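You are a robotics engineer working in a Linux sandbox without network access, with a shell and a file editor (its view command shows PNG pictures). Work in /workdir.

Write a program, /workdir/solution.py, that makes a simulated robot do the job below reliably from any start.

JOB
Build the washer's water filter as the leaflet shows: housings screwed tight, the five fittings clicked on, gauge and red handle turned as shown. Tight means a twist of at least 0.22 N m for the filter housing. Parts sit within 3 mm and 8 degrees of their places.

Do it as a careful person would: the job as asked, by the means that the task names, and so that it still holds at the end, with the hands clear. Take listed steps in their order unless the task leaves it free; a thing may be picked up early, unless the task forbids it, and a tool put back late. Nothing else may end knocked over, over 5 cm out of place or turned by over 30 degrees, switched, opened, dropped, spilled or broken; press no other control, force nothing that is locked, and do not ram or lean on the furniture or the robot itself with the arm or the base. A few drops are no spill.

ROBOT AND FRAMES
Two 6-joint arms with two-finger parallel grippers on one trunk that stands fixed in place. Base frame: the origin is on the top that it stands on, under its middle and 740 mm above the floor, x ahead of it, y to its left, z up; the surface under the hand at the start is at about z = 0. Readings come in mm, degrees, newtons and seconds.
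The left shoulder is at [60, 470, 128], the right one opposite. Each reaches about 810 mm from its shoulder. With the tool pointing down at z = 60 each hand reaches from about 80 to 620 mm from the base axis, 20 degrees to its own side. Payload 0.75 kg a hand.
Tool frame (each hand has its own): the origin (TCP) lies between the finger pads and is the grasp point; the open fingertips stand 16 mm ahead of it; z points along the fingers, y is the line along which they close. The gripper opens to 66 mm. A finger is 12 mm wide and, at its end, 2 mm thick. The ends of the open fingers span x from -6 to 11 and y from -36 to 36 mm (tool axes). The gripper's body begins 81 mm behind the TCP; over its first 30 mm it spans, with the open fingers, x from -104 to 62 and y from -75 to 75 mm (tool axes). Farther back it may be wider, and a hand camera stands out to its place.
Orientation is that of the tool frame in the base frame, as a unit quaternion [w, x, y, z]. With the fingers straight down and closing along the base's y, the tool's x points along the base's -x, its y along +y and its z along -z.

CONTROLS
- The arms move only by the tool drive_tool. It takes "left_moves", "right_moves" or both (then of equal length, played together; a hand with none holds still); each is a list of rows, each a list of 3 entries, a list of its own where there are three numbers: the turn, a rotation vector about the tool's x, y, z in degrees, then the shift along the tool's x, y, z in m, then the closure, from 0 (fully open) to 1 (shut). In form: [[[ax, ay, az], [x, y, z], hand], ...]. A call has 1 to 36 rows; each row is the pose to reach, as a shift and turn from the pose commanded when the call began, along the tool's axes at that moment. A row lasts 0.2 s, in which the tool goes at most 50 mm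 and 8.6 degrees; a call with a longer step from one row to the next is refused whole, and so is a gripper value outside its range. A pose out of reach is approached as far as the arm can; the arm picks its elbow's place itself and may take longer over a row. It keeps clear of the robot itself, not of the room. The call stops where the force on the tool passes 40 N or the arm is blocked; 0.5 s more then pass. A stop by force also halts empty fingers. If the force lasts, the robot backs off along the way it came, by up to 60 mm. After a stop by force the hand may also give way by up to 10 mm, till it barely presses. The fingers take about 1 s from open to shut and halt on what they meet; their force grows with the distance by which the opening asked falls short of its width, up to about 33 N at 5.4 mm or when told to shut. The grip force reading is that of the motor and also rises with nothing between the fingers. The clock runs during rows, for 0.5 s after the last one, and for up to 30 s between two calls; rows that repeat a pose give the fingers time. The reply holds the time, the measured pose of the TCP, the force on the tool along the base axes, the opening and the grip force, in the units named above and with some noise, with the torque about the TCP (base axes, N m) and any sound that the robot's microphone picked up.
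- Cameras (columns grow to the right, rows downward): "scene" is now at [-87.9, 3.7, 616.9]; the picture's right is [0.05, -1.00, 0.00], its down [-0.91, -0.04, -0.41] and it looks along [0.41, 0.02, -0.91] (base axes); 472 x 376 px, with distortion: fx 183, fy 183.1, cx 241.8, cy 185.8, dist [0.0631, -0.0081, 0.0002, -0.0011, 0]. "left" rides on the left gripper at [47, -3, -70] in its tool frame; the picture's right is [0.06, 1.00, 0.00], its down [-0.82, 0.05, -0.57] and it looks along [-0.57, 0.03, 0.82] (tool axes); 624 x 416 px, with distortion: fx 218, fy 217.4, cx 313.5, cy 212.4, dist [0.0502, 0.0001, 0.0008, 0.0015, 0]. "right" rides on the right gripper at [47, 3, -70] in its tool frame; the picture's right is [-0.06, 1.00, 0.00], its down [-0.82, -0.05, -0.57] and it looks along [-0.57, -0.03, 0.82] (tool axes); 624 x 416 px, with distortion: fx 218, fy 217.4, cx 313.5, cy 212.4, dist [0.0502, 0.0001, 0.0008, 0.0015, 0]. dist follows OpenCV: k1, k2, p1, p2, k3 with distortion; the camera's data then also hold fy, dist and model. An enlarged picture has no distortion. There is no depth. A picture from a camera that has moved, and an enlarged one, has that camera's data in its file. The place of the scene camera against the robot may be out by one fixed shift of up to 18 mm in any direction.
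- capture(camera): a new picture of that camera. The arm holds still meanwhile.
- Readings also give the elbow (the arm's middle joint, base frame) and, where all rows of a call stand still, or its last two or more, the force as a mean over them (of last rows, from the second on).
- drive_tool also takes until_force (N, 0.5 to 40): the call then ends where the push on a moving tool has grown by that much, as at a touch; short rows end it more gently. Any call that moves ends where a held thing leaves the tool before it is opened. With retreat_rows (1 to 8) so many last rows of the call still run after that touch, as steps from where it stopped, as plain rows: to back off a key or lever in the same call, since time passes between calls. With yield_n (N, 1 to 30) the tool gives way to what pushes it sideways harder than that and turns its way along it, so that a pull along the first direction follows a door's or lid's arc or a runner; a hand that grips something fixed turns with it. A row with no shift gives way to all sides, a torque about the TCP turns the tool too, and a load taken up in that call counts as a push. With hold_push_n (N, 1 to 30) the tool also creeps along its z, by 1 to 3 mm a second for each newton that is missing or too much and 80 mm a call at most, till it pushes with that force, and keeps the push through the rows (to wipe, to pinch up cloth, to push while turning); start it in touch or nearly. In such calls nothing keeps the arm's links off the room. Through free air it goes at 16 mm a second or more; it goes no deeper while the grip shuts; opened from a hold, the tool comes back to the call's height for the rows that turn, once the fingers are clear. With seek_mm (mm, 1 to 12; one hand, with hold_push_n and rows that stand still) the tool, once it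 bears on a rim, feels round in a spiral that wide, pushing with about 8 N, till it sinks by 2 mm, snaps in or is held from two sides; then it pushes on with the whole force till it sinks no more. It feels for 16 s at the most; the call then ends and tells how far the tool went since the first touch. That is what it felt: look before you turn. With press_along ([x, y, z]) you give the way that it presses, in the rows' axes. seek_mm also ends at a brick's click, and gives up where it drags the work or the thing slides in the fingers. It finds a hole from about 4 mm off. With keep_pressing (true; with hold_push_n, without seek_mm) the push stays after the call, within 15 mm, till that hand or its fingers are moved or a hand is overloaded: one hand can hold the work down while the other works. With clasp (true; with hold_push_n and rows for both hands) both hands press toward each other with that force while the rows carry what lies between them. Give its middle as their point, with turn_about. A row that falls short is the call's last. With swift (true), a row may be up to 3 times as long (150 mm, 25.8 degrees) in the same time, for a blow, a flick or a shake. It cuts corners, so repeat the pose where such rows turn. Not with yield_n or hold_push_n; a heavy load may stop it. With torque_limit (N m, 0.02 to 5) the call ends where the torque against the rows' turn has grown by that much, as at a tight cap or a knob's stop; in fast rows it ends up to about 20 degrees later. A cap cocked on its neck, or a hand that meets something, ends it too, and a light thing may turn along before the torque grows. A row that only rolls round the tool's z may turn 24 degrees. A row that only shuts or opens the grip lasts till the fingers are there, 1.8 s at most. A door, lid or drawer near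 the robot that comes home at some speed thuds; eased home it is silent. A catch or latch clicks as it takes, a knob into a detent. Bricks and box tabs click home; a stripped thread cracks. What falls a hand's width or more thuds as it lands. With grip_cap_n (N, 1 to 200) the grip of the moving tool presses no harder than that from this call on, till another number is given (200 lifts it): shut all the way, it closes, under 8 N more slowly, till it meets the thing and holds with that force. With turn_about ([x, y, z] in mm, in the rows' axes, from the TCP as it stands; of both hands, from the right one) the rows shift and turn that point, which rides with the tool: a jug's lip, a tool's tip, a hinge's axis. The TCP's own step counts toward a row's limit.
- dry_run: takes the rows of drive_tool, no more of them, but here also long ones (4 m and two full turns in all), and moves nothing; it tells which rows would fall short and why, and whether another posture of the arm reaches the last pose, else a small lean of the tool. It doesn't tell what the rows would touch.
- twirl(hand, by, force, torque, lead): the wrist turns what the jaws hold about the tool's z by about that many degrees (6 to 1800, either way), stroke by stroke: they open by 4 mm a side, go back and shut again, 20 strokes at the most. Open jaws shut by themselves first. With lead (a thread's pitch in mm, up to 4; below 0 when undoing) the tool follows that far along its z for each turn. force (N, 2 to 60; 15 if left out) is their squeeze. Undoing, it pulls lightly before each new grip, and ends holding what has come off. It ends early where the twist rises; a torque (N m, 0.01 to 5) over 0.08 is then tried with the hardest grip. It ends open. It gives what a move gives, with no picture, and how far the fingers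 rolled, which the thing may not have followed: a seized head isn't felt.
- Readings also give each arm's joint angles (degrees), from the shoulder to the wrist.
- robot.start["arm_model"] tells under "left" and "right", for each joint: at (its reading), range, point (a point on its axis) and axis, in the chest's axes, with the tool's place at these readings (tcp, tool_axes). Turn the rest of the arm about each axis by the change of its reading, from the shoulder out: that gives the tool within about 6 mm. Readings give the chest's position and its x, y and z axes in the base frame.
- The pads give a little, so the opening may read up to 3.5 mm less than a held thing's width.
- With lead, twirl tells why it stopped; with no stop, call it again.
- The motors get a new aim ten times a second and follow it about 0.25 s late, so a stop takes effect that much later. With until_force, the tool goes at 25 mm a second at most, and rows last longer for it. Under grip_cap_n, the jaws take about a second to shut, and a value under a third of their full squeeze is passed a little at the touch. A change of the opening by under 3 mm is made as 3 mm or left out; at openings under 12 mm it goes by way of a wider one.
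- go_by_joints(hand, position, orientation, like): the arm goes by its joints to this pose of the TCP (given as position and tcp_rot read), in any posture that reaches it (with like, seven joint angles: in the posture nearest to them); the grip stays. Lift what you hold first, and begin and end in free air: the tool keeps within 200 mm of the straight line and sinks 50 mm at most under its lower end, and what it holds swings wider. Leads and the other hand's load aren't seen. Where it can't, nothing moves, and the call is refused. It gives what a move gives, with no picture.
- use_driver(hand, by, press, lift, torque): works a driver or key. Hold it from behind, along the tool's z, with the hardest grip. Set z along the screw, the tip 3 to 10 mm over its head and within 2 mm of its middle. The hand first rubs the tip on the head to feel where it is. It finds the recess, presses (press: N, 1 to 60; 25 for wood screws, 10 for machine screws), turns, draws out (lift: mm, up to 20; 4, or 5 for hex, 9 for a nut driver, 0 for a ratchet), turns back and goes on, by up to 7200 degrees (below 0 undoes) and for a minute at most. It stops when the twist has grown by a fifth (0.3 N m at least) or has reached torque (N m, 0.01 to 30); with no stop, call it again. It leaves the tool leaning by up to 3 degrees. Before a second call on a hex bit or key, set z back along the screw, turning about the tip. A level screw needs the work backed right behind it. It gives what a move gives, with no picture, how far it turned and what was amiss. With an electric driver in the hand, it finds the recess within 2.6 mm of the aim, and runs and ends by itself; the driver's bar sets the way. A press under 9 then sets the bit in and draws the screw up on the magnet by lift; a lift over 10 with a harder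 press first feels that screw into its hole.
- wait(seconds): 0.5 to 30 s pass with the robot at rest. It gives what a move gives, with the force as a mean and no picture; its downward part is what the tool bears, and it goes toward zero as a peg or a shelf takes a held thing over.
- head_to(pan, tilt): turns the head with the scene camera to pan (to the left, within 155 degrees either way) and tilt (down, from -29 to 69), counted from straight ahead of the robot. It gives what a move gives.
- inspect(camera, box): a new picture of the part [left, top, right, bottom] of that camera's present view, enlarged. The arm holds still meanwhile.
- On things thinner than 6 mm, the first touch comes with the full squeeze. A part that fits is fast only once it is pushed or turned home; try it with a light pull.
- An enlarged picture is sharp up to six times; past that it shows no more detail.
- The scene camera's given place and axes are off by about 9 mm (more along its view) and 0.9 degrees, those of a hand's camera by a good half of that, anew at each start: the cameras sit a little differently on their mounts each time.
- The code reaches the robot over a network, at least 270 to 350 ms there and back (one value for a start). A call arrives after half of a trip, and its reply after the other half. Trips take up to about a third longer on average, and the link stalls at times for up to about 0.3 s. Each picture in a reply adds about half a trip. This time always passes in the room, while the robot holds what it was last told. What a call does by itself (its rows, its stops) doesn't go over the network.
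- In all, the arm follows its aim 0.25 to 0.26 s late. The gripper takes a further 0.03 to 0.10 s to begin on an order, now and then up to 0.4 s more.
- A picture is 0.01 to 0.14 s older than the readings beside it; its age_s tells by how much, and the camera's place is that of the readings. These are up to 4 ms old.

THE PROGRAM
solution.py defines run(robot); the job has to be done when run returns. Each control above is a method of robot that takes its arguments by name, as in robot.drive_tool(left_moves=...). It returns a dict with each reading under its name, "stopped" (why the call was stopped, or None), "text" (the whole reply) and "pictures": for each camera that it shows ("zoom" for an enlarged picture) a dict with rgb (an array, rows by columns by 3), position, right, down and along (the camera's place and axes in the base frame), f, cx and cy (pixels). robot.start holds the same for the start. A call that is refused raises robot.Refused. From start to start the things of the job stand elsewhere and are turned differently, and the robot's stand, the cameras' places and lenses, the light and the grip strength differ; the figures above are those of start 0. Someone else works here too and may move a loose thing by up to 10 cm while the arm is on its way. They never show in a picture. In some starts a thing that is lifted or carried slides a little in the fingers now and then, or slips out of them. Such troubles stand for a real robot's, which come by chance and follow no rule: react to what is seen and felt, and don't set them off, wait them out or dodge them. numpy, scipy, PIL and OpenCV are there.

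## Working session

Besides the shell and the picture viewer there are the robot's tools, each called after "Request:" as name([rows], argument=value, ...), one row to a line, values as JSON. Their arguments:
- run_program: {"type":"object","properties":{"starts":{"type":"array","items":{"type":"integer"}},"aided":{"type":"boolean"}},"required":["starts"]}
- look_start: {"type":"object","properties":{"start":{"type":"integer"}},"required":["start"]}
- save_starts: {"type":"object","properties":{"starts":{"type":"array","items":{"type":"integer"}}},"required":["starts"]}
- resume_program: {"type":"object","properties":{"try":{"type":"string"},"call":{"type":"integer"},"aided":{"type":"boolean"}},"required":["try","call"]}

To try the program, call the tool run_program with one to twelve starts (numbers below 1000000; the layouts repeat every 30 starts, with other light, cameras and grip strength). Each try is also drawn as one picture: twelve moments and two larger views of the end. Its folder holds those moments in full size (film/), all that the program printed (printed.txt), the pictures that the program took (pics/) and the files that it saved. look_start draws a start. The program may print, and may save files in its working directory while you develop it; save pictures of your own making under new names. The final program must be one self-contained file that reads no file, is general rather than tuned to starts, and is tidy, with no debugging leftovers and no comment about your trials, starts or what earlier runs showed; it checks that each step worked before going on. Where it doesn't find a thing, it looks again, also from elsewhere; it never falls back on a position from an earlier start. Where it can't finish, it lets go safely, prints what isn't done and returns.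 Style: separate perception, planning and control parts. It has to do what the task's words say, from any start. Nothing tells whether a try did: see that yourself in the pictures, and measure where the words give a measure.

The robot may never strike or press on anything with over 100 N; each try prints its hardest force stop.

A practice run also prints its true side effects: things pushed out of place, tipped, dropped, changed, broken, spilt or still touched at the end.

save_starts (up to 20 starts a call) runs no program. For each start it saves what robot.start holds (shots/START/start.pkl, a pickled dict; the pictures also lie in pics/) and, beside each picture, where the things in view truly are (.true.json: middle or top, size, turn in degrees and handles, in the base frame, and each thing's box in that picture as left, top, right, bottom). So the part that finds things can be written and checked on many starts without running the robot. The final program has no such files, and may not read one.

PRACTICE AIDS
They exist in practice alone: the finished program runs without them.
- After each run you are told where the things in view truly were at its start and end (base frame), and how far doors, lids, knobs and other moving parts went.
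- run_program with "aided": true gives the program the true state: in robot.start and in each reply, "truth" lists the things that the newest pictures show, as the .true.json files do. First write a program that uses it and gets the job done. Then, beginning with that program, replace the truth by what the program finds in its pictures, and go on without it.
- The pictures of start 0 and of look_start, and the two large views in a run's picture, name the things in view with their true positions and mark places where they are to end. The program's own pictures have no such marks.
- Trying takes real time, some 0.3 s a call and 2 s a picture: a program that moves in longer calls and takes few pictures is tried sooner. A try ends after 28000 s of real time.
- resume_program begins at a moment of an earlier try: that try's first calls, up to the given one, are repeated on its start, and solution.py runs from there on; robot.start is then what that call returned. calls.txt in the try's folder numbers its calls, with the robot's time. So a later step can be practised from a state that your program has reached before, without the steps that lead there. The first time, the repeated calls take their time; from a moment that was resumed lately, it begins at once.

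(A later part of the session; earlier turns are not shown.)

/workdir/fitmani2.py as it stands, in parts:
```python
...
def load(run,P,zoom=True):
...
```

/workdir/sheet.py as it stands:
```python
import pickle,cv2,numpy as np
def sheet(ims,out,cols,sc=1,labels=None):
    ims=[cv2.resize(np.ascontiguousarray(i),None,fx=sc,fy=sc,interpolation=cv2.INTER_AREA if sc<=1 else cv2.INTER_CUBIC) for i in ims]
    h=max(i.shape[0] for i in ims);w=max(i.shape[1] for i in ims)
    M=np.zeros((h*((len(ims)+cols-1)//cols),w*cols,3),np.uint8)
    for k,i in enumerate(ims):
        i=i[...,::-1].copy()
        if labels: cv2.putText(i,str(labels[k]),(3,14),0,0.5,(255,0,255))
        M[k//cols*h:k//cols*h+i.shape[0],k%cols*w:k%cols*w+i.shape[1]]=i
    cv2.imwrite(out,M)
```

```bash
cd /workdir; ls; wc -l src/*.py x/*.py; cat mk.sh; cat src/a_geometry.py src/b_solids.py src/c_models.py
```

```text
__pycache__
armdata.pkl
armdata.py
armlook.py
ba.py
caltest.py
dev.py
fitfinger.py
fitmani.py
fitmani2.py
fitmani3.py
fitparts.py
mk.sh
mont.py
pics
runs
sheet.py
shots
solution.py
src
st.py
start0
stiff.py
v
x
   82 src/a_geometry.py
  101 src/b_solids.py
   58 src/c_models.py
  167 src/d_edges.py
  157 src/e_kinematics.py
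  110 src/k_drive.py
  102 x/base.py
   29 x/e1.py
   45 x/e2.py
   40 x/e3.py
   13 x/e4.py
    8 x/head.py
   51 x/rig.py
  963 total
#!/bin/bash
cd /workdir; cat x/head.py src/[a-y]_*.py x/rig.py x/$1.py > solution.py; python3 -m py_compile solution.py
# ======================================================================================
# Geometry (millimetres and degrees throughout; a pose is a 4 x 4 matrix)
# ======================================================================================

UP = np.array([0.0, 0.0, 1.0])
TOOL_DOWN = np.diag([-1.0, 1.0, -1.0])


def unit(v):
    v = np.asarray(v, float)
    return v / np.maximum(np.linalg.norm(v, axis=-1, keepdims=True), 1e-12)


def wrap(angle, period=360.0):
    return (angle + period / 2) % period - period / 2


def rotation(vector):
    return cv2.Rodrigues(np.radians(np.asarray(vector, float)))[0]


def rotation_vector(R):
    return Rotation.from_matrix(R).as_rotvec(degrees=True)


def rot_y(angle):
    c, s = math.cos(math.radians(angle)), math.sin(math.radians(angle))
    return np.array([[c, 0, s], [0, 1, 0], [-s, 0, c]])


def rot_z(angle):
    c, s = math.cos(math.radians(angle)), math.sin(math.radians(angle))
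    return np.array([[c, -s, 0], [s, c, 0], [0, 0, 1]])


def pose(position=(0, 0, 0), R=None):
    T = np.eye(4)
    T[:3, 3] = position
    if R is not None:
        T[:3, :3] = R
    return T


def inverse(T):
    return pose(-T[:3, :3].T @ T[:3, 3], T[:3, :3].T)


def apply(T, points):
    return np.asarray(points, float) @ T[:3, :3].T + T[:3, 3]


def shifted(T, offset):
    return pose(T[:3, 3] + offset, T[:3, :3])


def nudged(T, step):
    """The pose moved by [shift, rotation vector], both along its own axes."""
    return T @ pose(step[:3], rotation(step[3:]))


def difference(T, reference):
    """The step that nudges the reference pose onto T."""
    D = inverse(reference) @ T
    return np.concatenate([D[:3, 3], rotation_vector(D[:3, :3])])


def heading(v):
    return math.degrees(math.atan2(v[1], v[0]))


def angle_between(a, b):
    return math.degrees(math.acos(float(np.clip(np.dot(unit(a), unit(b)), -1, 1))))


def turn_onto(a, b):
    """The shortest rotation that takes direction a onto direction b."""
    return rotation(unit(np.cross(a, b)) * angle_between(a, b))


def tool_axes(yaw, tilt=0.0):
    """Fingers down, the camera looking along yaw; a positive tilt swings the fingertips that way."""
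    return rot_z(yaw) @ rot_y(-tilt) @ TOOL_DOWN
# ======================================================================================
# Solids: the pieces from which the models of the parts and of the fingers are made
# ======================================================================================


class Tube:
    """A cylinder along z, hollow if it has a bore. Colours: its side, its ends and its bore."""

    def __init__(self, radius, z0, z1, side, end=None, bore=0.0, inner=None, at=(0.0, 0.0), weight=1.0):
        self.radius, self.bore, self.z0, self.z1, self.weight = radius, bore, z0, z1, weight
        self.at = np.array([at[0], at[1], 0.0])
        self.colours = np.array([side, end or side, inner or side], float)

    def hit(self, eye, rays):
        """Distance along each unit ray to the surface (inf for a miss), and the colour there."""
        o = eye - self.at
        a = np.maximum(rays[:, 0] ** 2 + rays[:, 1] ** 2, 1e-12)
        b = rays[:, 0] * o[0] + rays[:, 1] * o[1]
        c = o[0] ** 2 + o[1] ** 2
        t = np.full((3, len(rays)), np.inf)
        for row, radius, sign in ((0, self.radius, -1), (2, self.bore, 1)):
            if radius:
                root = b * b - a * (c - radius ** 2)
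                s = (-b + sign * np.sqrt(np.maximum(root, 0))) / a
                z = o[2] + s * rays[:, 2]
                t[row] = np.where((root > 0) & (s > 0) & (z >= self.z0) & (z <= self.z1), s, np.inf)
        if not self.z0 <= o[2] <= self.z1:
            s = (np.clip(o[2], self.z0, self.z1) - o[2]) / (rays[:, 2] + 1e-12)
            r2 = a * s * s + 2 * b * s + c
            t[1] = np.where((s > 0) & (r2 <= self.radius ** 2) & (r2 >= self.bore ** 2), s, np.inf)
        return t.min(0), self.colours[t.argmin(0)]

    def outline(self, eye, spacing):
        """Points and tangents on the rims and on the two lines where the side turns away from the eye."""
        points, tangents = [], []
        for radius in filter(None, (self.radius, self.bore)):
            a = np.linspace(0, 2 * np.pi, max(12, round(2 * np.pi * radius / spacing)), endpoint=False)
            for z in (self.z0, self.z1):
                points.append(np.stack([radius * np.cos(a), radius * np.sin(a), 0 * a + z], 1))
                tangents.append(np.stack([-np.sin(a), np.cos(a), 0 * a], 1))
        o = eye - self.at
        spread = math.acos(min(1.0, self.radius / max(math.hypot(o[0], o[1]), 1e-9)))
        z = np.linspace(self.z0, self.z1, max(1, round((self.z1 - self.z0) / spacing)) + 2)[1:-1]
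        for a in math.atan2(o[1], o[0]) + np.array([-spread, spread]):
            r = self.radius + 1e-3
            points.append(np.stack([0 * z + r * math.cos(a), 0 * z + r * math.sin(a), z], 1))
            tangents.append(np.tile(UP, (len(z), 1)))
        return np.concatenate(points) + self.at, np.concatenate(tangents)

    def distance(self, points):
        p = points - self.at
        radial = np.hypot(p[..., 0], p[..., 1]) - self.radius
        axial = np.abs(p[..., 2] - (self.z0 + self.z1) / 2) - (self.z1 - self.z0) / 2
        return np.hypot(np.maximum(radial, 0), np.maximum(axial, 0)) + np.minimum(np.maximum(radial, axial), 0)


class Prism:
    """A convex solid between two outlines that have equally many corners."""

    def __init__(self, first, second, side, end=None, weight=1.0):
        first, second = np.asarray(first, float), np.asarray(second, float)
        self.weight = weight
        self.edges = [(a, b) for ring in (first, second) for a, b in zip(ring, np.roll(ring, 1, 0))]
        self.edges += list(zip(first, second))
        self.planes = np.unique(ConvexHull(np.concatenate([first, second])).equations.round(9), axis=0)
        self.colours = np.where(np.abs(self.planes[:, 2:3]) > 0.9, end or side, side).astype(float)

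    def hit(self, eye, rays):
        rate = rays @ self.planes[:, :3].T
        t = -(self.planes[:, :3] @ eye + self.planes[:, 3]) / np.where(rate == 0, 1e-12, rate)
        entries = np.where(rate < 0, t, -np.inf)
        enter, leave = entries.max(1), np.where(rate >= 0, t, np.inf).min(1)
        return np.where((enter < leave) & (enter > 0), enter, np.inf), self.colours[entries.argmax(1)]

    def outline(self, eye, spacing):
        points, tangents = [], []
        for a, b in self.edges:
            share = np.linspace(0, 1, max(1, round(np.linalg.norm(b - a) / spacing)) + 2)[1:-1]
            points.append(a + share[:, None] * (b - a))
            tangents.append(np.tile(unit(b - a), (len(share), 1)))
        return np.concatenate(points), np.concatenate(tangents)

    def distance(self, points):
        return (points @ self.planes[:, :3].T + self.planes[:, 3]).max(-1)


def box(xs, ys, zs, side=(0, 0, 0), end=None, weight=1.0):
    corners = [(xs[0], ys[0]), (xs[1], ys[0]), (xs[1], ys[1]), (xs[0], ys[1])]
    return Prism(*[[(x, y, z) for x, y in corners] for z in zs], side, end, weight)


def cast(bodies, eye, rays):
    """Distance and colour of the nearest surface along each ray; a body is (solids, pose)."""
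    depth, colour = np.full(len(rays), np.inf), np.tile(np.array(TABLE, float), (len(rays), 1))
    for solids, T in bodies:
        local_eye, local_rays = apply(inverse(T), eye), rays @ T[:3, :3]
        for solid in solids:
            t, c = solid.hit(local_eye, local_rays)
            nearer = t < depth
            depth[nearer], colour[nearer] = t[nearer], c[nearer]
    return depth, colour
# ======================================================================================
# Models of the things (z runs from a part's mouth to its top) and of the gripper
# ======================================================================================

TABLE = (160, 148, 112)
WHITE, GREY, BLACK, DARK = (190, 190, 170), (115, 115, 105), (38, 38, 34), (38, 35, 28)
BLUE, ORANGE, RED, BRASS = (45, 85, 140), (205, 100, 25), (170, 35, 30), (150, 105, 25)
GREEN, YELLOW, RUBBER = (45, 100, 45), (130, 110, 45), (135, 70, 55)

PLATE_TOP, DISC_TOP, PEG_TOP, CUP_TOP, PIN_TOP = 36.0, 40.0, 53.0, 57.0, 68.0
PEGS = [(x, -36.0) for x in (-138.0, -66.0, 0.0, 66.0, 138.0)]
CUPS = [(x, 28.0) for x in (-88.0, 0.0, 88.0)]


def shade(colour, share):
    return tuple(share * c for c in colour)


def manifold_solids():
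    solids = [box((-164.6, 164.6), (-63.7, 63.7), (-1.0, PLATE_TOP - 3), (140, 135, 112), WHITE, weight=0.3)]
    for at, floor in zip(CUPS, ((95, 85, 40), (30, 30, 27), (28, 55, 28))):
        solids += [Tube(22.0, PLATE_TOP - 3, CUP_TOP, shade(WHITE, 0.93), WHITE, 18.4, (75, 72, 58), at),
                   Tube(18.4, PLATE_TOP, PLATE_TOP + 1, floor, at=at, weight=0),
                   Tube(6.1, PLATE_TOP, PIN_TOP - 0.8, (97, 97, 87), (130, 130, 122), at=at)]
    for at, disc in zip(PEGS, (BLUE, RED, BLACK, (125, 125, 118), (205, 100, 40))):
        solids += [Tube(10.95, PLATE_TOP, DISC_TOP, shade(disc, 0.8), disc, at=at),
                   Tube(5.9, DISC_TOP, PEG_TOP - 1, shade(BRASS, 0.9), BRASS, at=at)]
    return solids


def finger_solids(opening):
    solids = []
    for side in (1, -1):
        ends = []
        for (x0, x1), (inner, outer), z in (((-1.4, 8.65), (0.0, 1.6), 16.0), ((-25.2, 22.2), (6.5, 31.8), -52.0)):
            y0, y1 = side * (opening / 2 + inner), side * (opening / 2 + outer)
            ends.append([(x0, y0, z), (x1, y0, z), (x1, y1, z), (x0, y1, z)])
        solids.append(Prism(*ends, DARK))
    return solids


def coupling_solids(colour):
    return [Tube(12.5, 0, 22.3, colour, shade(colour, 0.75), 6.2, shade(colour, 0.35)),
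            Tube(7.75, 22.3, 41.8, GREY), Tube(8.8, 31.5, 33.8, BLACK)]


def cartridge_solids(colour):
    return [Tube(17.5, 0, 4, shade(WHITE, 0.7), WHITE, 6.6, BLACK), Tube(17.4, 4, 88, colour, BLACK),
            Tube(17.5, 88, 92, shade(WHITE, 0.8), WHITE, 6.6, BLACK)]


MANIFOLD = manifold_solids()
HANDLE = [Tube(12.0, 0, 19.4, RED, shade(RED, 0.8), 6.6, shade(RED, 0.35)), box((-23.7, 23.7), (-4.2, 4.2), (17.6, 29.9), RED)]
GAUGE = [Tube(12.3, 0, 19.2, shade(BRASS, 0.8)), Tube(20.5, 19.2, 34.2, (115, 107, 85), (125, 122, 105)),
         Tube(18.9, 33.2, 34.3, (215, 212, 190))]
CAP = [Tube(10.5, 0, 18.7, BLACK)]
COLLAR = [Tube(27.0, 0, 8.7, shade(RUBBER, 0.6), RUBBER, 22.9, shade(RUBBER, 0.5))]
HOUSING = [Tube(27.0, 0, 15.8, BLUE, BLUE, 23.7, shade(BLUE, 0.7)), Tube(27.0, 70.1, 89.3, BLUE), Tube(24.5, 89.3, 92.0, BLUE)]
```

```bash
cd /workdir; cat src/d_edges.py src/e_kinematics.py
```

```text
# ======================================================================================
# Perception: fitting the outline of a model to the edges in a picture
# ======================================================================================

OPPONENT = np.array([[0.33, 0.34, 0.33], [0.9, -0.9, 0.0], [0.45, 0.45, -0.9]], np.float32)


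class View:
    """A picture with its lens. Points are given in the camera's frame: right, down, along."""

    def __init__(self, picture):
        self.rgb = np.asarray(picture["rgb"])
        self.height, self.width = self.rgb.shape[:2]
        self.f = np.array([picture["f"], picture.get("fy", picture["f"])], float)
        self.centre = np.array([picture["cx"], picture["cy"]], float) - PIXEL_ORIGIN
        self.dist = np.array(picture.get("dist", np.zeros(5)), float)
        axes = np.array([picture["right"], picture["down"], picture["along"]]).T
        self.stated = pose(picture["position"], Rotation.from_matrix(axes).as_matrix())
        self.colour = cv2.GaussianBlur(self.rgb.astype(np.float32), (0, 0), 0.7) @ OPPONENT.T

    def project(self, points):
        z = np.maximum(points[..., 2], 1e-3)
        x, y = np.clip(points[..., 0] / z, -2.2, 2.2), np.clip(points[..., 1] / z, -2.2, 2.2)
        k1, k2, p1, p2, _ = self.dist
        r2 = x * x + y * y
        gain = 1 + k1 * r2 + k2 * r2 * r2
        u = x * gain + 2 * p1 * x * y + p2 * (r2 + 2 * x * x)
        v = y * gain + 2 * p2 * x * y + p1 * (r2 + 2 * y * y)
        return np.stack([u, v], -1) * self.f + self.centre

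    def rays(self, pixels):
        K = np.array([[self.f[0], 0, self.centre[0]], [0, self.f[1], self.centre[1]], [0, 0, 1]])
        flat = cv2.undistortPoints(np.asarray(pixels, float).reshape(-1, 1, 2), K, self.dist)[:, 0]
        return unit(np.column_stack([flat, np.ones(len(flat))]))

    def inside(self, pixels, margin=0):
        return np.all((pixels >= margin) & (pixels <= np.array([self.width, self.height]) - 1 - margin), -1)

    def sample(self, pixels, image=None):
        """Interpolated values at a table of pixels (rows x columns x 2)."""
        image = self.colour if image is None else image
        return cv2.remap(image, pixels.astype(np.float32), None, cv2.INTER_LINEAR, borderMode=cv2.BORDER_REPLICATE)


class Outline:
    """The edges of a body that should show in a view, with the step in colour expected across each."""

    def __init__(self, view, solids, T, others=(), density=3.0):
        eye = inverse(T)[:3, 3]
        spacing = max(0.6, density * np.linalg.norm(eye) / view.f[0])
        pieces = [solid.outline(eye, spacing / solid.weight) for solid in solids if solid.weight]
        points, tangents = (np.concatenate(column) for column in zip(*pieces))
        seen = apply(T, points)
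        keep = (seen[:, 2] > 15) & view.inside(view.project(seen), 3)
        points, tangents, seen = points[keep], tangents[keep] @ T[:3, :3].T, seen[keep]
        rays, across = unit(seen), unit(np.cross(seen, tangents)) * (1.1 / view.f[0])
        fan = np.concatenate([rays, unit(rays + across), unit(rays - across)])
        depth, colour = cast([(solids, T)], np.zeros(3), fan)
        other_depth, other_colour = cast(others, np.zeros(3), fan)
        colour = np.where((other_depth < depth)[:, None], other_colour, colour).reshape(3, -1, 3)
        reach = np.linalg.norm(seen, axis=1)
        step = (colour[1] - colour[2]) @ OPPONENT.T
        keep = (depth[:len(seen)] > reach - 0.4) & (other_depth.reshape(3, -1).min(0) > reach - 1.0)
        keep &= np.linalg.norm(step, axis=1) > 22
        pixels = view.project(seen)
        along = unit(view.project(seen + 0.05 * tangents) - pixels)
        normals = np.stack([-along[:, 1], along[:, 0]], 1)
        normals *= np.sign(np.sum(normals * (view.project(rays + across) - pixels), 1))[:, None]
        self.view, self.kept = view, keep
        self.points, self.pixels, self.normals, self.step = points[keep], pixels[keep], normals[keep], step[keep]

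    def __len__(self):
        return len(self.points)

    def likeness(self, change):
        """How much measured changes of colour (edges x places x 3) resemble the expected steps, 0 to 1."""
        size = np.linalg.norm(self.step, axis=1)[:, None]
        along = np.einsum("ijk,ik->ij", change, self.step) / size
        cosine = along / (np.linalg.norm(change, axis=2) + 2.0)
        return np.clip(along / (0.3 * size), 0, 1) * np.clip((cosine - 0.45) / 0.35, 0, 1), along

    def search(self, reach):
        """Each edge's offset along its normal within reach pixels, and how well it matches."""
        stride = 0.5 if reach < 8 else 1.0
        offsets = np.arange(-reach - 2, reach + 2.01, stride)
        places = self.pixels[:, None] + offsets[None, :, None] * self.normals[:, None]
        profile = self.view.sample(places)
        gap = round(1 / stride)
        likeness, along = self.likeness(profile[:, 2 * gap:] - profile[:, :-2 * gap])
        offsets, rows = offsets[gap + 1:-gap - 1], np.arange(len(self))
        before, here, after = along[:, :-2], along[:, 1:-1], along[:, 2:]
        likeness = likeness[:, 1:-1] * (here >= before) * (here > after)
        strength = np.sqrt(np.clip(here / np.linalg.norm(self.step, axis=1)[:, None], 0, 1))
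        best = np.argmax(likeness * strength / (1 + (offsets / reach) ** 2), 1)
        a, b, c = before[rows, best], here[rows, best], after[rows, best]
        fraction = np.clip(0.5 * (a - c) / np.minimum(a - 2 * b + c, -1e-6), -0.5, 0.5)
        return offsets[best] + stride * fraction, likeness[rows, best]

    def best_shift(self, reach):
        """The shift of the whole outline, within reach pixels, that matches best, and its score."""
        stride = max(1.5, reach / 16)
        smooth = cv2.GaussianBlur(self.view.colour, (0, 0), 0.4 * stride)
        line = np.arange(-round(reach / stride), round(reach / stride) + 1) * stride
        shifts = np.stack(np.meshgrid(line, line), -1).reshape(-1, 2)
        places = self.pixels[:, None] + shifts[None]
        gap = stride * self.normals[:, None]
        change = self.view.sample(places + gap, smooth) - self.view.sample(places - gap, smooth)
        score = self.likeness(change)[0].mean(0) * (1 - 0.15 * np.sum(shifts ** 2, 1) / reach ** 2)
        return shifts[score.argmax()], score.max()

    def jacobian(self, T):
        """Pixels along each normal for each unit of a nudge of the body."""
        moved = [self.view.project(apply(nudged(T, 0.01 * e), self.points)) for e in np.eye(6)]
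        return np.einsum("kij,ij->ik", np.array(moved) - self.pixels, self.normals) / 0.01


@dataclass
class Fit:
    """A body's pose in the camera's frame, the share and number of its edges found, and the pose's weight."""
    pose: np.ndarray
    score: float = 0.0
    edges: int = 0
    information: np.ndarray = None


def fit_body(view, solids, guess, prior, others=(), reach=6.0):
    """Pull the body's outline onto the picture's edges; prior is the guess's covariance, along its own axes."""
    T, firmness = guess, np.linalg.inv(prior)
    if reach > 8:
        outline = Outline(view, solids, T, others, density=5.0)
        if len(outline) < 8:
            return Fit(T)
        J = outline.jacobian(T)
        shift = outline.normals @ outline.best_shift(reach)[0]
        T = nudged(T, np.linalg.solve(J.T @ J / len(J) + firmness, J.T @ shift / len(J)))
    fit = Fit(T)
    first = float(np.clip(reach / 3, min(reach, 6), 14))
    for span in (first, (first + 2) / 2, 3.0, 2.0):
        outline = Outline(view, solids, T, others)
        if len(outline) < 8:
            return Fit(T)
        offset, likeness = outline.search(span)
        J, step = outline.jacobian(T), np.zeros(6)
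        noise = (0.25 * span) ** 2 * max(1.0, len(J) / 40)
        for scale in span * np.array([1.0, 0.7, 0.5, 0.35, 0.3]):
            weight = likeness / (1 + ((offset - J @ step) / scale) ** 2) ** 2
            information = J.T @ (J * weight[:, None]) / noise
            pull = J.T @ (weight * offset) / noise - firmness @ difference(T, guess)
            step = np.linalg.solve(information + firmness, pull)
        T = nudged(T, step)
        found = likeness * (np.abs(offset - J @ step) < 1.2)
        fit = Fit(T, float(found.mean()), int(found.sum()), information)
    return fit


def spread(shift, turn):
    """A covariance from standard deviations: a number or three for the shift, and the same for the turn."""
    return np.diag(np.concatenate([np.ones(3) * shift, np.ones(3) * turn]) ** 2)


def carried(covariance, T):
    """The covariance of a frame's pose, as that of a body which stands at T in that frame."""
    R, p = T[:3, :3], T[:3, 3]
    A = np.zeros((6, 6))
    A[:3, :3] = A[3:, 3:] = R.T
    A[:3, 3:] = R.T @ np.cross(p, np.eye(3)) * (np.pi / 180)
    return A @ covariance @ A.T
# ======================================================================================
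# The arms' kinematics, and what the pictures tell about their errors
# ======================================================================================

HANDS = ("left", "right")
UPPER_ARM, FOREARM, HAND_LENGTH = np.array([60.0, 0.0, 300.0]), 300.0, 200.0


class Linkage:
    """An arm of six joints: waist, shoulder, elbow, forearm roll, wrist pitch and wrist roll."""

    def __init__(self, start, hand):
        model = start["arm_model"][hand]
        self.shoulder = np.array(model["point"][1]) + UP * start["chest position"][2]
        self.sense = float(np.sign(model["axis"][0][2]))
        self.limits = np.array(model["range"], float)[[0, 1, 3, 4, 5, 6]]

    def chain(self, q):
        """Elbow, wrist and tool pose."""
        upper = rot_z(self.sense * q[0]) @ rot_y(q[1])
        fore = upper @ rot_y(q[2])
        R = fore @ rot_z(self.sense * q[3]) @ rot_y(q[4]) @ rot_z(self.sense * q[5])
        elbow = self.shoulder + upper @ UPPER_ARM
        wrist = elbow + FOREARM * fore[:, 2]
        return elbow, wrist, pose(wrist + HAND_LENGTH * R[:, 2], R)

    def tool(self, q):
        return self.chain(q)[2]

    def joints(self, T):
        """The elbow-up joint angles for a tool pose, or None beyond the arm's length."""
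        wrist = T[:3, 3] - HAND_LENGTH * T[:3, 2] - self.shoulder
        upper, crook = np.linalg.norm(UPPER_ARM), heading(UPPER_ARM[[2, 0]])
        cosine = (wrist @ wrist - upper ** 2 - FOREARM ** 2) / (2 * upper * FOREARM)
        if abs(cosine) > 1:
            return None
        bend, waist = math.acos(cosine), heading(wrist)
        lean = heading((wrist[2], math.hypot(*wrist[:2])))
        shoulder = lean - heading((upper + FOREARM * cosine, FOREARM * math.sin(bend))) - crook
        elbow = math.degrees(bend) + crook
        R = (rot_z(waist) @ rot_y(shoulder + elbow)).T @ T[:3, :3]
        roll, spin = heading(R[:2, 2]), heading((-R[2, 0], R[2, 1]))
        pitch = heading((R[2, 2], math.hypot(R[0, 2], R[1, 2])))
        return np.array([self.sense * waist, shoulder, elbow, self.sense * roll, pitch, self.sense * spin])

    def slack(self, q):
        """Degrees to the nearest joint limit, the stretched elbow or the straight wrist."""
        if q is None:
            return -90.0
        return min((q - self.limits[:, 0]).min(), (self.limits[:, 1] - q).min(), q[2] - 22, q[4] - 15, 110 - abs(q[3]))

    def jacobian(self, q):
        """Shift and turn of the tool along the base's axes for each degree of each joint."""
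        T = self.tool(q)
        moved = [self.tool(q + 0.01 * e) for e in np.eye(6)]
        return np.array([[*(U - T)[:3, 3], *rotation_vector(U[:3, :3] @ T[:3, :3].T)] for U in moved]).T / 0.01


def gravity_load(q):
    """The weight's moment about each joint, in shares of a typical one."""
    upper, fore, roll, pitch = np.radians([q[1] + 11.3, q[1] + q[2], q[3], q[4]])
    hand = math.sin(fore) * math.cos(pitch) + math.cos(fore) * math.sin(pitch) * math.cos(roll)
    tip = math.cos(fore) * math.sin(pitch) + math.sin(fore) * math.cos(pitch) * math.cos(roll)
    return np.array([0, math.sin(upper) + 0.6 * math.sin(fore) + 0.15 * hand, math.sin(fore) + 0.25 * hand,
                     -math.sin(fore) * math.sin(pitch) * math.sin(roll), tip, 0])


def tool_reading(reply, hand):
    w, x, y, z = reply[hand + "_tcp_rot"]
    return pose(reply[hand + "_position"], Rotation.from_quat([x, y, z, w]).as_matrix())


class Calibration:
    """Joint offsets, gravity flex and camera mounts of both arms, the head camera's error and the manifold's
    place, estimated together from all sightings of the manifold by an iterated Kalman filter."""

    ARM = {"left": slice(0, 18), "right": slice(18, 36)}
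    HEAD, PLACE = slice(36, 42), slice(42, 45)
    WOBBLE = spread(0.4, 0.13)

    def __init__(self, start):
        self.arms = {hand: Linkage(start, hand) for hand in HANDS}
        self.nominal = {hand: inverse(tool_reading(start, hand)) @ View(start["pictures"][hand]).stated
                        for hand in HANDS}
        arm = [0.7, 0.7, 0.7, 2.5, 2.0, 3.0] + [0.01, 0.4, 0.6, 0.8, 0.6, 0.01] + [6, 6, 6, 0.5, 0.5, 0.5]
        self.prior = np.diag(np.array(2 * arm + [12, 12, 15, 0.8, 0.8, 0.8] + [300, 300, 90]) ** 2.0)
        self.origin = np.zeros(45)
        self.state, self.covariance, self.sightings = self.origin.copy(), self.prior.copy(), []

    def flex(self, hand, q, state=None):
        """True joint angles less those read."""
        errors = (self.state if state is None else state)[self.ARM[hand]]
        return errors[:6] + errors[6:12] * (gravity_load(q) - [0, 1.1, 1.0, 0, 0, 0])

    def true_tool(self, hand, reading, state=None):
        q = self.arms[hand].joints(reading)
        return reading if q is None else self.arms[hand].tool(q + self.flex(hand, q, state))

    def read_joints(self, hand, T):
        """The joint readings at which the tool truly has this pose."""
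        q = self.arms[hand].joints(T)
        return None if q is None else q - self.flex(hand, q - self.flex(hand, q))

    def mount(self, hand, state=None):
        """The hand camera's pose in the tool's frame."""
        return nudged(self.nominal[hand], (self.state if state is None else state)[self.ARM[hand]][12:])

    def camera(self, name, stated, state=None):
        state = self.state if state is None else state
        if name not in HANDS:
            return nudged(stated, state[self.HEAD])
        return self.true_tool(name, stated @ inverse(self.nominal[name]), state) @ self.mount(name, state)

    def manifold(self, state=None):
        x, y, yaw = (self.state if state is None else state)[self.PLACE]
        return pose((x, y, 0), rot_z(yaw))

    def linearise(self, predict, state):
        T = predict(state)
        return T, np.array([difference(predict(state + 0.01 * e), T) for e in np.eye(len(state))]).T / 0.01

    def expect(self, predict):
        """A predicted pose with its covariance."""
        T, J = self.linearise(predict, self.state)
        return T, J @ self.covariance @ J.T

    def manifold_in(self, name, stated):
        return lambda state: inverse(self.camera(name, stated, state)) @ self.manifold(state)

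    def tool_in(self, hand):
        return lambda state: inverse(self.mount(hand, state))

    def absorb(self, predict, fit, noise, about):
        """One Kalman step, linearised about the given state."""
        T, J = self.linearise(predict, about)
        noise = noise + np.linalg.inv(fit.information + 1e-6 * np.eye(6))
        surprise = difference(fit.pose, T) - J @ (self.state - about)
        gain = self.covariance @ J.T @ np.linalg.inv(J @ self.covariance @ J.T + noise)
        keep = np.eye(len(about)) - gain @ J
        self.state = self.state + gain @ surprise
        self.covariance = keep @ self.covariance @ keep.T + gain @ noise @ gain.T

    def update(self, predict, fit, noise):
        self.sightings.append((predict, fit, noise))
        self.absorb(predict, fit, noise, self.state)

    def refit(self):
        """Go through all sightings again, now linearised about the best estimate."""
        about, self.state, self.covariance = self.state, self.origin.copy(), self.prior.copy()
        for sighting in self.sightings:
            self.absorb(*sighting, about)

    def place_manifold(self, T, doubt=(25, 25, 4)):
        """Start the manifold's place afresh."""
        self.state[self.PLACE] = self.origin[self.PLACE] = [*T[:2, 3], heading(T[:2, 0])]
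        self.covariance[self.PLACE, :] = self.covariance[:, self.PLACE] = 0
        self.covariance[self.PLACE, self.PLACE] = np.diag(np.square(doubt))
```

```bash
cd /workdir; cat src/k_drive.py x/head.py x/rig.py x/e4.py dev.py
```

```text
# ======================================================================================
# Control: moving one hand accurately with soft, sticky joints
# ======================================================================================

OPEN_WIDTH = 66.0


class Trouble(Exception):
    """A step did not go as planned."""


def joint_sag(q):
    """How far beyond its command each joint hangs, in the middle of its friction band."""
    return gravity_load(q) * [0, 1.27, 0.35, 0.6, 0.4, 0]


def joint_friction(q):
    """Half the width of each joint's friction band."""
    return np.array([0.2, 0.35, 0.55, 0.12, 0.25, 0.3]) + np.abs(gravity_load(q)) * [0, 0.65, 0, 0, 0, 0]


class Link:
    """The connection to the robot, with its latest readings."""

    def __init__(self, robot):
        self.robot, self.readings = robot, robot.start

    def call(self, control, **arguments):
        reply = getattr(self.robot, control)(**arguments)
        if "left_position" in reply:
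            self.readings = reply
        return reply


class Hand:
    """Drives one arm in true poses: the calibration, the joints' sag and their friction are allowed for."""

    def __init__(self, link, calibration, name):
        self.link, self.calibration, self.name = link, calibration, name
        self.arm = calibration.arms[name]
        self.command = self.joints()
        self.closure = 0.0
        self.lead = np.zeros((2, 6))

    def reading(self, key):
        return self.link.readings[f"{self.name}_{key}"]

    def joints(self):
        q = self.arm.joints(tool_reading(self.link.readings, self.name))
        return np.delete(self.reading("joint angles"), 2) if q is None else q

    def pose(self):
        return self.calibration.true_tool(self.name, tool_reading(self.link.readings, self.name))

    def send(self, commands, closure=None, **options):
        """Play joint commands as rows; returns the reply of the last call, which may be a stop."""
        self.closure = self.closure if closure is None else closure
        for first in range(0, len(commands), 16):
            chunk, origin = commands[first:first + 16], self.arm.tool(self.command)
            steps = [difference(self.arm.tool(q), origin) for q in chunk]
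            rows = [[step[3:].tolist(), (step[:3] / 1000).tolist(), self.closure] for step in steps]
            reply = self.link.call("drive_tool", **{self.name + "_moves": rows}, **options)
            self.command = np.array(chunk[-1])
            if reply["stopped"]:
                break
        return reply

    def divide(self, corners, step, turn=8.0):
        """Joint commands from the present one through the corners, in steps that fit into rows."""
        commands, last = [], self.command
        for corner in corners:
            count = 1
            while True:
                line = np.linspace(last, corner, count + 1)
                poses = [self.arm.tool(q) for q in line]
                moves = np.array([difference(b, a) for a, b in zip(poses, poses[1:])])
                excess = max(np.linalg.norm(moves[:, :3], axis=1).max() / step, np.linalg.norm(moves[:, 3:], axis=1).max() / turn)
                if excess <= 1:
                    break
                count = max(count + 1, int(count * excess))
            commands += list(line[1:])
            last = corner
        return commands

    def aim(self, goal, travel):
        """The command that brings the joints to the goal when they arrive moving by travel."""
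        way = np.sign(travel)
        lead = np.where(way > 0, self.lead[0], self.lead[1])
        command = goal - joint_sag(goal) + way * joint_friction(goal) + lead
        return np.where(np.abs(travel) > 0.06, command, self.command)

    def resync(self):
        """Make the robot's commanded pose known again; the hand must be in free air."""
        command = self.joints() - joint_sag(self.joints())
        T = self.arm.tool(command)
        x, y, z, w = Rotation.from_matrix(T[:3, :3]).as_quat()
        self.link.call("go_by_joints", hand=self.name, position=T[:3, 3].tolist(), orientation=[w, x, y, z],
                       like=np.insert(command, 2, 0.0).tolist())
        self.command, self.lead = command, np.zeros((2, 6))

    def step_to(self, T, speed=30.0, learn=0.0):
        goal = self.calibration.read_joints(self.name, T)
        travel = goal - self.joints()
        reply = self.send(self.divide([self.aim(goal, travel)], speed))
        miss = np.where(np.abs(travel) > 0.06, goal - self.joints(), 0.0)
        self.lead += learn * np.clip(miss, -0.5, 0.5) * [travel > 0, travel < 0]
        return reply

    def grip(self, closure, force=200):
        return self.send([self.command], closure, grip_cap_n=force)
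import math, pickle, time
from dataclasses import dataclass, field
import cv2
import numpy as np
from scipy.spatial import ConvexHull
from scipy.spatial.transform import Rotation
np.set_printoptions(suppress=True,precision=2,linewidth=200)
PIXEL_ORIGIN=0.5
class Rig:
    def __init__(s,robot):
        s.link=Link(robot);s.C=Calibration(robot.start);s.H={h:Hand(s.link,s.C,h) for h in HANDS};s.log=[];s.out=open('log.txt','w')
        call=s.link.call
        def logged(c,**k):
            r=call(c,**k);s.log.append((c,k,{a:b for a,b in r.items() if a not in('pictures','truth')},{h:s.H[h].command.copy() for h in HANDS}))
            if r.get('stopped'): s.p('   STOP',c,r['stopped'])
            return r
        s.link.call=logged;s.st=robot.start;s.truth=list(robot.start['truth'])
    def p(s,*a): print(*a,file=s.out,flush=True)
    def save(s): pickle.dump(s.log,open('log.pkl','wb'))
    def view(s,c,box=None):
        r=s.link.call('capture',camera=c) if box is None else s.link.call('inspect',camera=c,box=[float(b) for b in box])
        s.truth=r.get('truth');return View(list(r['pictures'].values())[0])
    def fingers(s,h): return (finger_solids(s.H[h].reading('width')),inverse(s.C.mount(h)))
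    def go(s,h,T,speed=35):
        H=s.H[h];q0=H.command;T0=H.pose();g=s.C.read_joints(h,T);n=6;q=[]
        for k in range(1,n):
            R=H.arm.tool(H.joints()+(g-H.joints())*k/n)[:3,:3]
            qq=s.C.read_joints(h,pose(T0[:3,3]+(T[:3,3]-T0[:3,3])*k/n,R));q.append(qq-joint_sag(qq))
        far=np.linalg.norm(T0[:3,3]-T[:3,3])>60
        return H.send(H.divide((q if far else [])+[H.aim(g,g-(q[-1]+joint_sag(q[-1]) if far else H.joints()))],speed))
    def settle(s,h,T,n=5,tol=0.5,tag=None):
        H=s.H[h];E=[]
        for i in range(n):
            e=H.pose()[:3,3]-T[:3,3];E.append(e.round(1).tolist())
            if np.hypot(*e[:2])<tol and abs(e[2])<2*tol: break
            H.step_to(T,learn=0.6)
        if tag: s.p(tag,E,H.pose()[:3,3]-T[:3,3])
    def mani(s,h,others=(),reach=8):
        C=s.C;v=s.view(h);pr=C.manifold_in(h,v.stated);G,cov=C.expect(pr);noise=carried(C.WOBBLE,G)
        f=fit_body(v,MANIFOLD,G,4*(cov+noise),[s.fingers(h)]+list(others),reach=reach)
        s.p('mani',h,round(f.score,2),f.edges,difference(f.pose,G))
        if f.score>0.55: C.update(pr,f,noise)
        return v,f
    def calibrate(s):
        C=s.C;t=s.truth[0];C.place_manifold(pose(np.r_[t['centre'][:2],0],rot_z(t['yaw'])),(1,1,0.5))
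        for h in HANDS:
            v=View(s.st['pictures'][h]);G,cov=C.expect(C.tool_in(h))
            f=max((fit_body(v,finger_solids(66),nudged(G,[0,0,z,0,0,0]),cov,reach=30) for z in(-6,0,6)),key=lambda f:f.score)
            C.update(C.tool_in(h),f,spread(0.3,0.1));s.H[h].resync()
        for h in HANDS: s.park(h)
        c=C.manifold()[:3,3]
        for h in HANDS:
            sg=1 if h=='left' else -1;az=heading(c-C.arms[h].shoulder)
            for i,(dy,yaw,tilt,z) in enumerate([(110,0,0,190),(110,-80,0,150),(60,80,0,150),(40,0,25,150),(120,30,-25,170),(170,-30,15,150)]):
                s.go(h,pose([c[0],c[1]+sg*dy,z],tool_axes(az+sg*yaw,tilt)));s.mani(h,reach=36 if i<3 else 10)
            C.refit();s.park(h)
        s.p(C.state)
    def park(s,h):
        T=s.H[h].pose();s.go(h,shifted(T,[0,0,max(0,170-T[2,3])]));s.go(h,pose([270,470 if h=='left' else -470,250],tool_axes(0)))
def run(robot):
    R=Rig(robot);R.calibrate();rng=np.random.default_rng(0)
    for h in HANDS:
        sg=1 if h=='left' else -1
        for i in range(9):
            p=np.array([rng.uniform(150,400),sg*rng.uniform(0,400),rng.uniform(150,170)])
            T=pose(p,tool_axes(heading(p-R.C.arms[h].shoulder)+rng.uniform(-60,60)))
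            if R.C.arms[h].slack(R.C.arms[h].joints(shifted(T,[0,0,30])))<3: continue
            R.go(h,shifted(T,[0,0,30]));R.go(h,T,10);R.settle(h,T,6,0.4,'settle')
            for k in range(1,4):
                U=shifted(T,[0,0,-4*k]);R.H[h].step_to(U,learn=0.6);R.p('    down',R.H[h].pose()[:3,3]-U[:3,3])
        R.park(h)
    R.save()
import math, pickle, glob, json, time, sys
from dataclasses import dataclass, field
import numpy as np, cv2
from scipy.spatial import ConvexHull
from scipy.spatial.transform import Rotation
from scipy.optimize import least_squares
from sheet import sheet
np.set_printoptions(suppress=True,precision=2,linewidth=200)
PIXEL_ORIGIN=0.5
for f in sorted(glob.glob('/workdir/src/[a-y]_*.py')): exec(compile(open(f).read(),f,'exec'))
def draw(view,solids,T,others=(),im=None,sc=1,col=None):
    im=cv2.resize(view.rgb,None,fx=sc,fy=sc,interpolation=cv2.INTER_CUBIC) if im is None else im
    o=Outline(view,solids,T,others)
    if len(o):
        off,l=o.search(2.0)
        for p,a,b in zip(o.pixels,off,l):
            cv2.circle(im,tuple(int(v) for v in np.round((p+0.5)*sc-0.5)),0 if sc<2 else 1,col or ((0,255,0) if b>0.5 and abs(a)<1.2 else (255,0,255)),-1)
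    return im
def tread(r,h):
    q=r[h+'_tcp_rot'];return pose(r[h+'_position'],Rotation.from_quat([q[1],q[2],q[3],q[0]]).as_matrix())
```

View /workdir/start0/pics/000_scene.png

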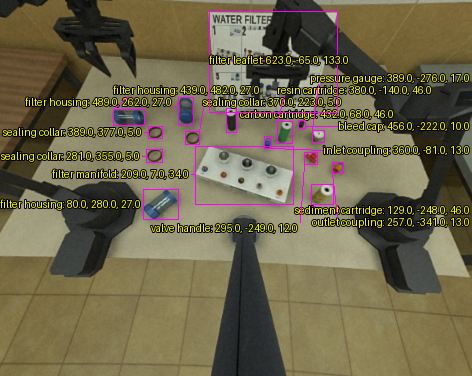

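```bash
cd /workdir; ls runs runs/008_start0 runs/008_start0/* | head -80; cat shots/0/pics/*scene*.true.json | python3 -c "
import json,sys
d=json.load(sys.stdin)
for t in (d if isinstance(d,list) else d['things']): print(t)
"; ls v
```

```text
runs/008_start0/calls.txt
runs/008_start0/film.png
runs/008_start0/log.pkl
runs/008_start0/log.txt
runs/008_start0/printed.txt
runs/008_start0/solution.py

runs:
002_start1
003_start0
004_start0
005_start0
005_start13
005_start7
006_start0
006_start7
007_start0
008_start0

runs/008_start0:
calls.txt
film
film.png
log.pkl
log.txt
pics
printed.txt
solution.py

runs/008_start0/film:
00_0s.png
01_17s.png
02_41s.png
03_62s.png
04_78s.png
05_100s.png
06_120s.png
07_148s.png
08_174s.png
09_209s.png
10_260s.png
11_290s.png

runs/008_start0/pics:
000_left.json
000_left.png
000_right.json
000_right.png
000_scene.json
000_scene.png
010_left.json
010_left.png
013_left.json
013_left.png
017_left.json
017_left.png
019_left.json
019_left.png
022_left.json
022_left.png
024_left.json
024_left.png
031_right.json
031_right.png
034_right.json
034_right.png
038_right.json
038_right.png
040_right.json
040_right.png
043_right.json
043_right.png
045_right.json
045_right.png
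{'name': 'filter manifold', 'centre': [209.0, 7.0, 34.0], 'size': [330.0, 128.0, 68.0], 'yaw': -107.0, 'tilt': 0, 'foot_top_z': [0.0, 68.0], 'box': [195, 146, 293, 204]}
{'name': 'sealing collar', 'centre': [389.0, 377.0, 5.0], 'size': [54.0, 54.0, 9.0], 'yaw': -160.0, 'tilt': 0, 'foot_top_z': [0.0, 9.0], 'box': [148, 126, 162, 138]}
{'name': 'sediment cartridge', 'centre': [129.0, -248.0, 46.0], 'size': [35.0, 35.0, 92.0], 'yaw': 86.0, 'tilt': 0, 'foot_top_z': [0.0, 92.0], 'box': [311, 184, 333, 204]}
{'name': 'sealing collar', 'centre': [281.0, 355.0, 5.0], 'size': [54.0, 54.0, 9.0], 'yaw': -132.0, 'tilt': 0, 'foot_top_z': [0.0, 9.0], 'box': [146, 149, 162, 162]}
{'name': 'carbon cartridge', 'centre': [432.0, 68.0, 46.0], 'size': [35.0, 35.0, 92.0], 'yaw': -35.0, 'tilt': 0, 'foot_top_z': [0.0, 92.0], 'box': [226, 108, 236, 132]}
{'name': 'sealing collar', 'centre': [370.0, 223.0, 5.0], 'size': [54.0, 54.0, 9.0], 'yaw': 127.0, 'tilt': 0, 'foot_top_z': [0.0, 9.0], 'box': [185, 131, 199, 144]}
{'name': 'resin cartridge', 'centre': [380.0, -140.0, 46.0], 'size': [35.0, 35.0, 92.0], 'yaw': 62.0, 'tilt': 0, 'foot_top_z': [0.0, 92.0], 'box': [277, 121, 292, 143]}
{'name': 'filter housing', 'centre': [489.0, 262.0, 27.0], 'size': [54.0, 54.0, 92.0], 'yaw': 9.0, 'tilt': 90, 'foot_top_z': [0.0, 54.0], 'box': [178, 97, 193, 124]}
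{'name': 'filter housing', 'centre': [80.0, 280.0, 27.0], 'size': [54.0, 54.0, 92.0], 'yaw': -42.0, 'tilt': 90, 'foot_top_z': [0.0, 54.0], 'box': [143, 189, 178, 219]}
{'name': 'filter housing', 'centre': [439.0, 482.0, 27.0], 'size': [54.0, 54.0, 92.0], 'yaw': -87.0, 'tilt': 90, 'foot_top_z': [0.0, 54.0], 'box': [113, 109, 144, 125]}
{'name': 'inlet coupling', 'centre': [360.0, -81.0, 13.0], 'size': [25.0, 25.0, 42.0], 'yaw': -8.0, 'tilt': 90, 'foot_top_z': [0.0, 25.0], 'box': [264, 136, 271, 148]}
{'name': 'outlet coupling', 'centre': [257.0, -341.0, 13.0], 'size': [25.0, 25.0, 42.0], 'yaw': -41.0, 'tilt': 90, 'foot_top_z': [0.0, 25.0], 'box': [332, 162, 343, 173]}
{'name': 'valve handle', 'centre': [295.0, -249.0, 12.0], 'size': [48.0, 24.0, 30.0], 'yaw': -137.0, 'tilt': 90, 'foot_top_z': [0.0, 24.0], 'box': [304, 152, 317, 164]}
{'name': 'bleed cap', 'centre': [456.0, -222.0, 10.0], 'size': [21.0, 21.0, 20.0], 'yaw': -34.0, 'tilt': 0, 'foot_top_z': [0.0, 20.0], 'box': [298, 120, 305, 128]}
{'name': 'pressure gauge', 'centre': [389.0, -276.0, 17.0], 'size': [41.0, 41.0, 34.0], 'yaw': 112.0, 'tilt': 0, 'foot_top_z': [0.0, 34.0], 'box': [312, 130, 324, 142]}
{'name': 'filter leaflet', 'centre': [623.0, -65.0, 133.0], 'size': [420.0, 193.0, 265.0], 'yaw': -89.0, 'tilt': 0, 'foot_top_z': [0.0, 265.0], 'box': [209, 11, 337, 112]}
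a.png
b.png
c.png
d.png
e.png
```

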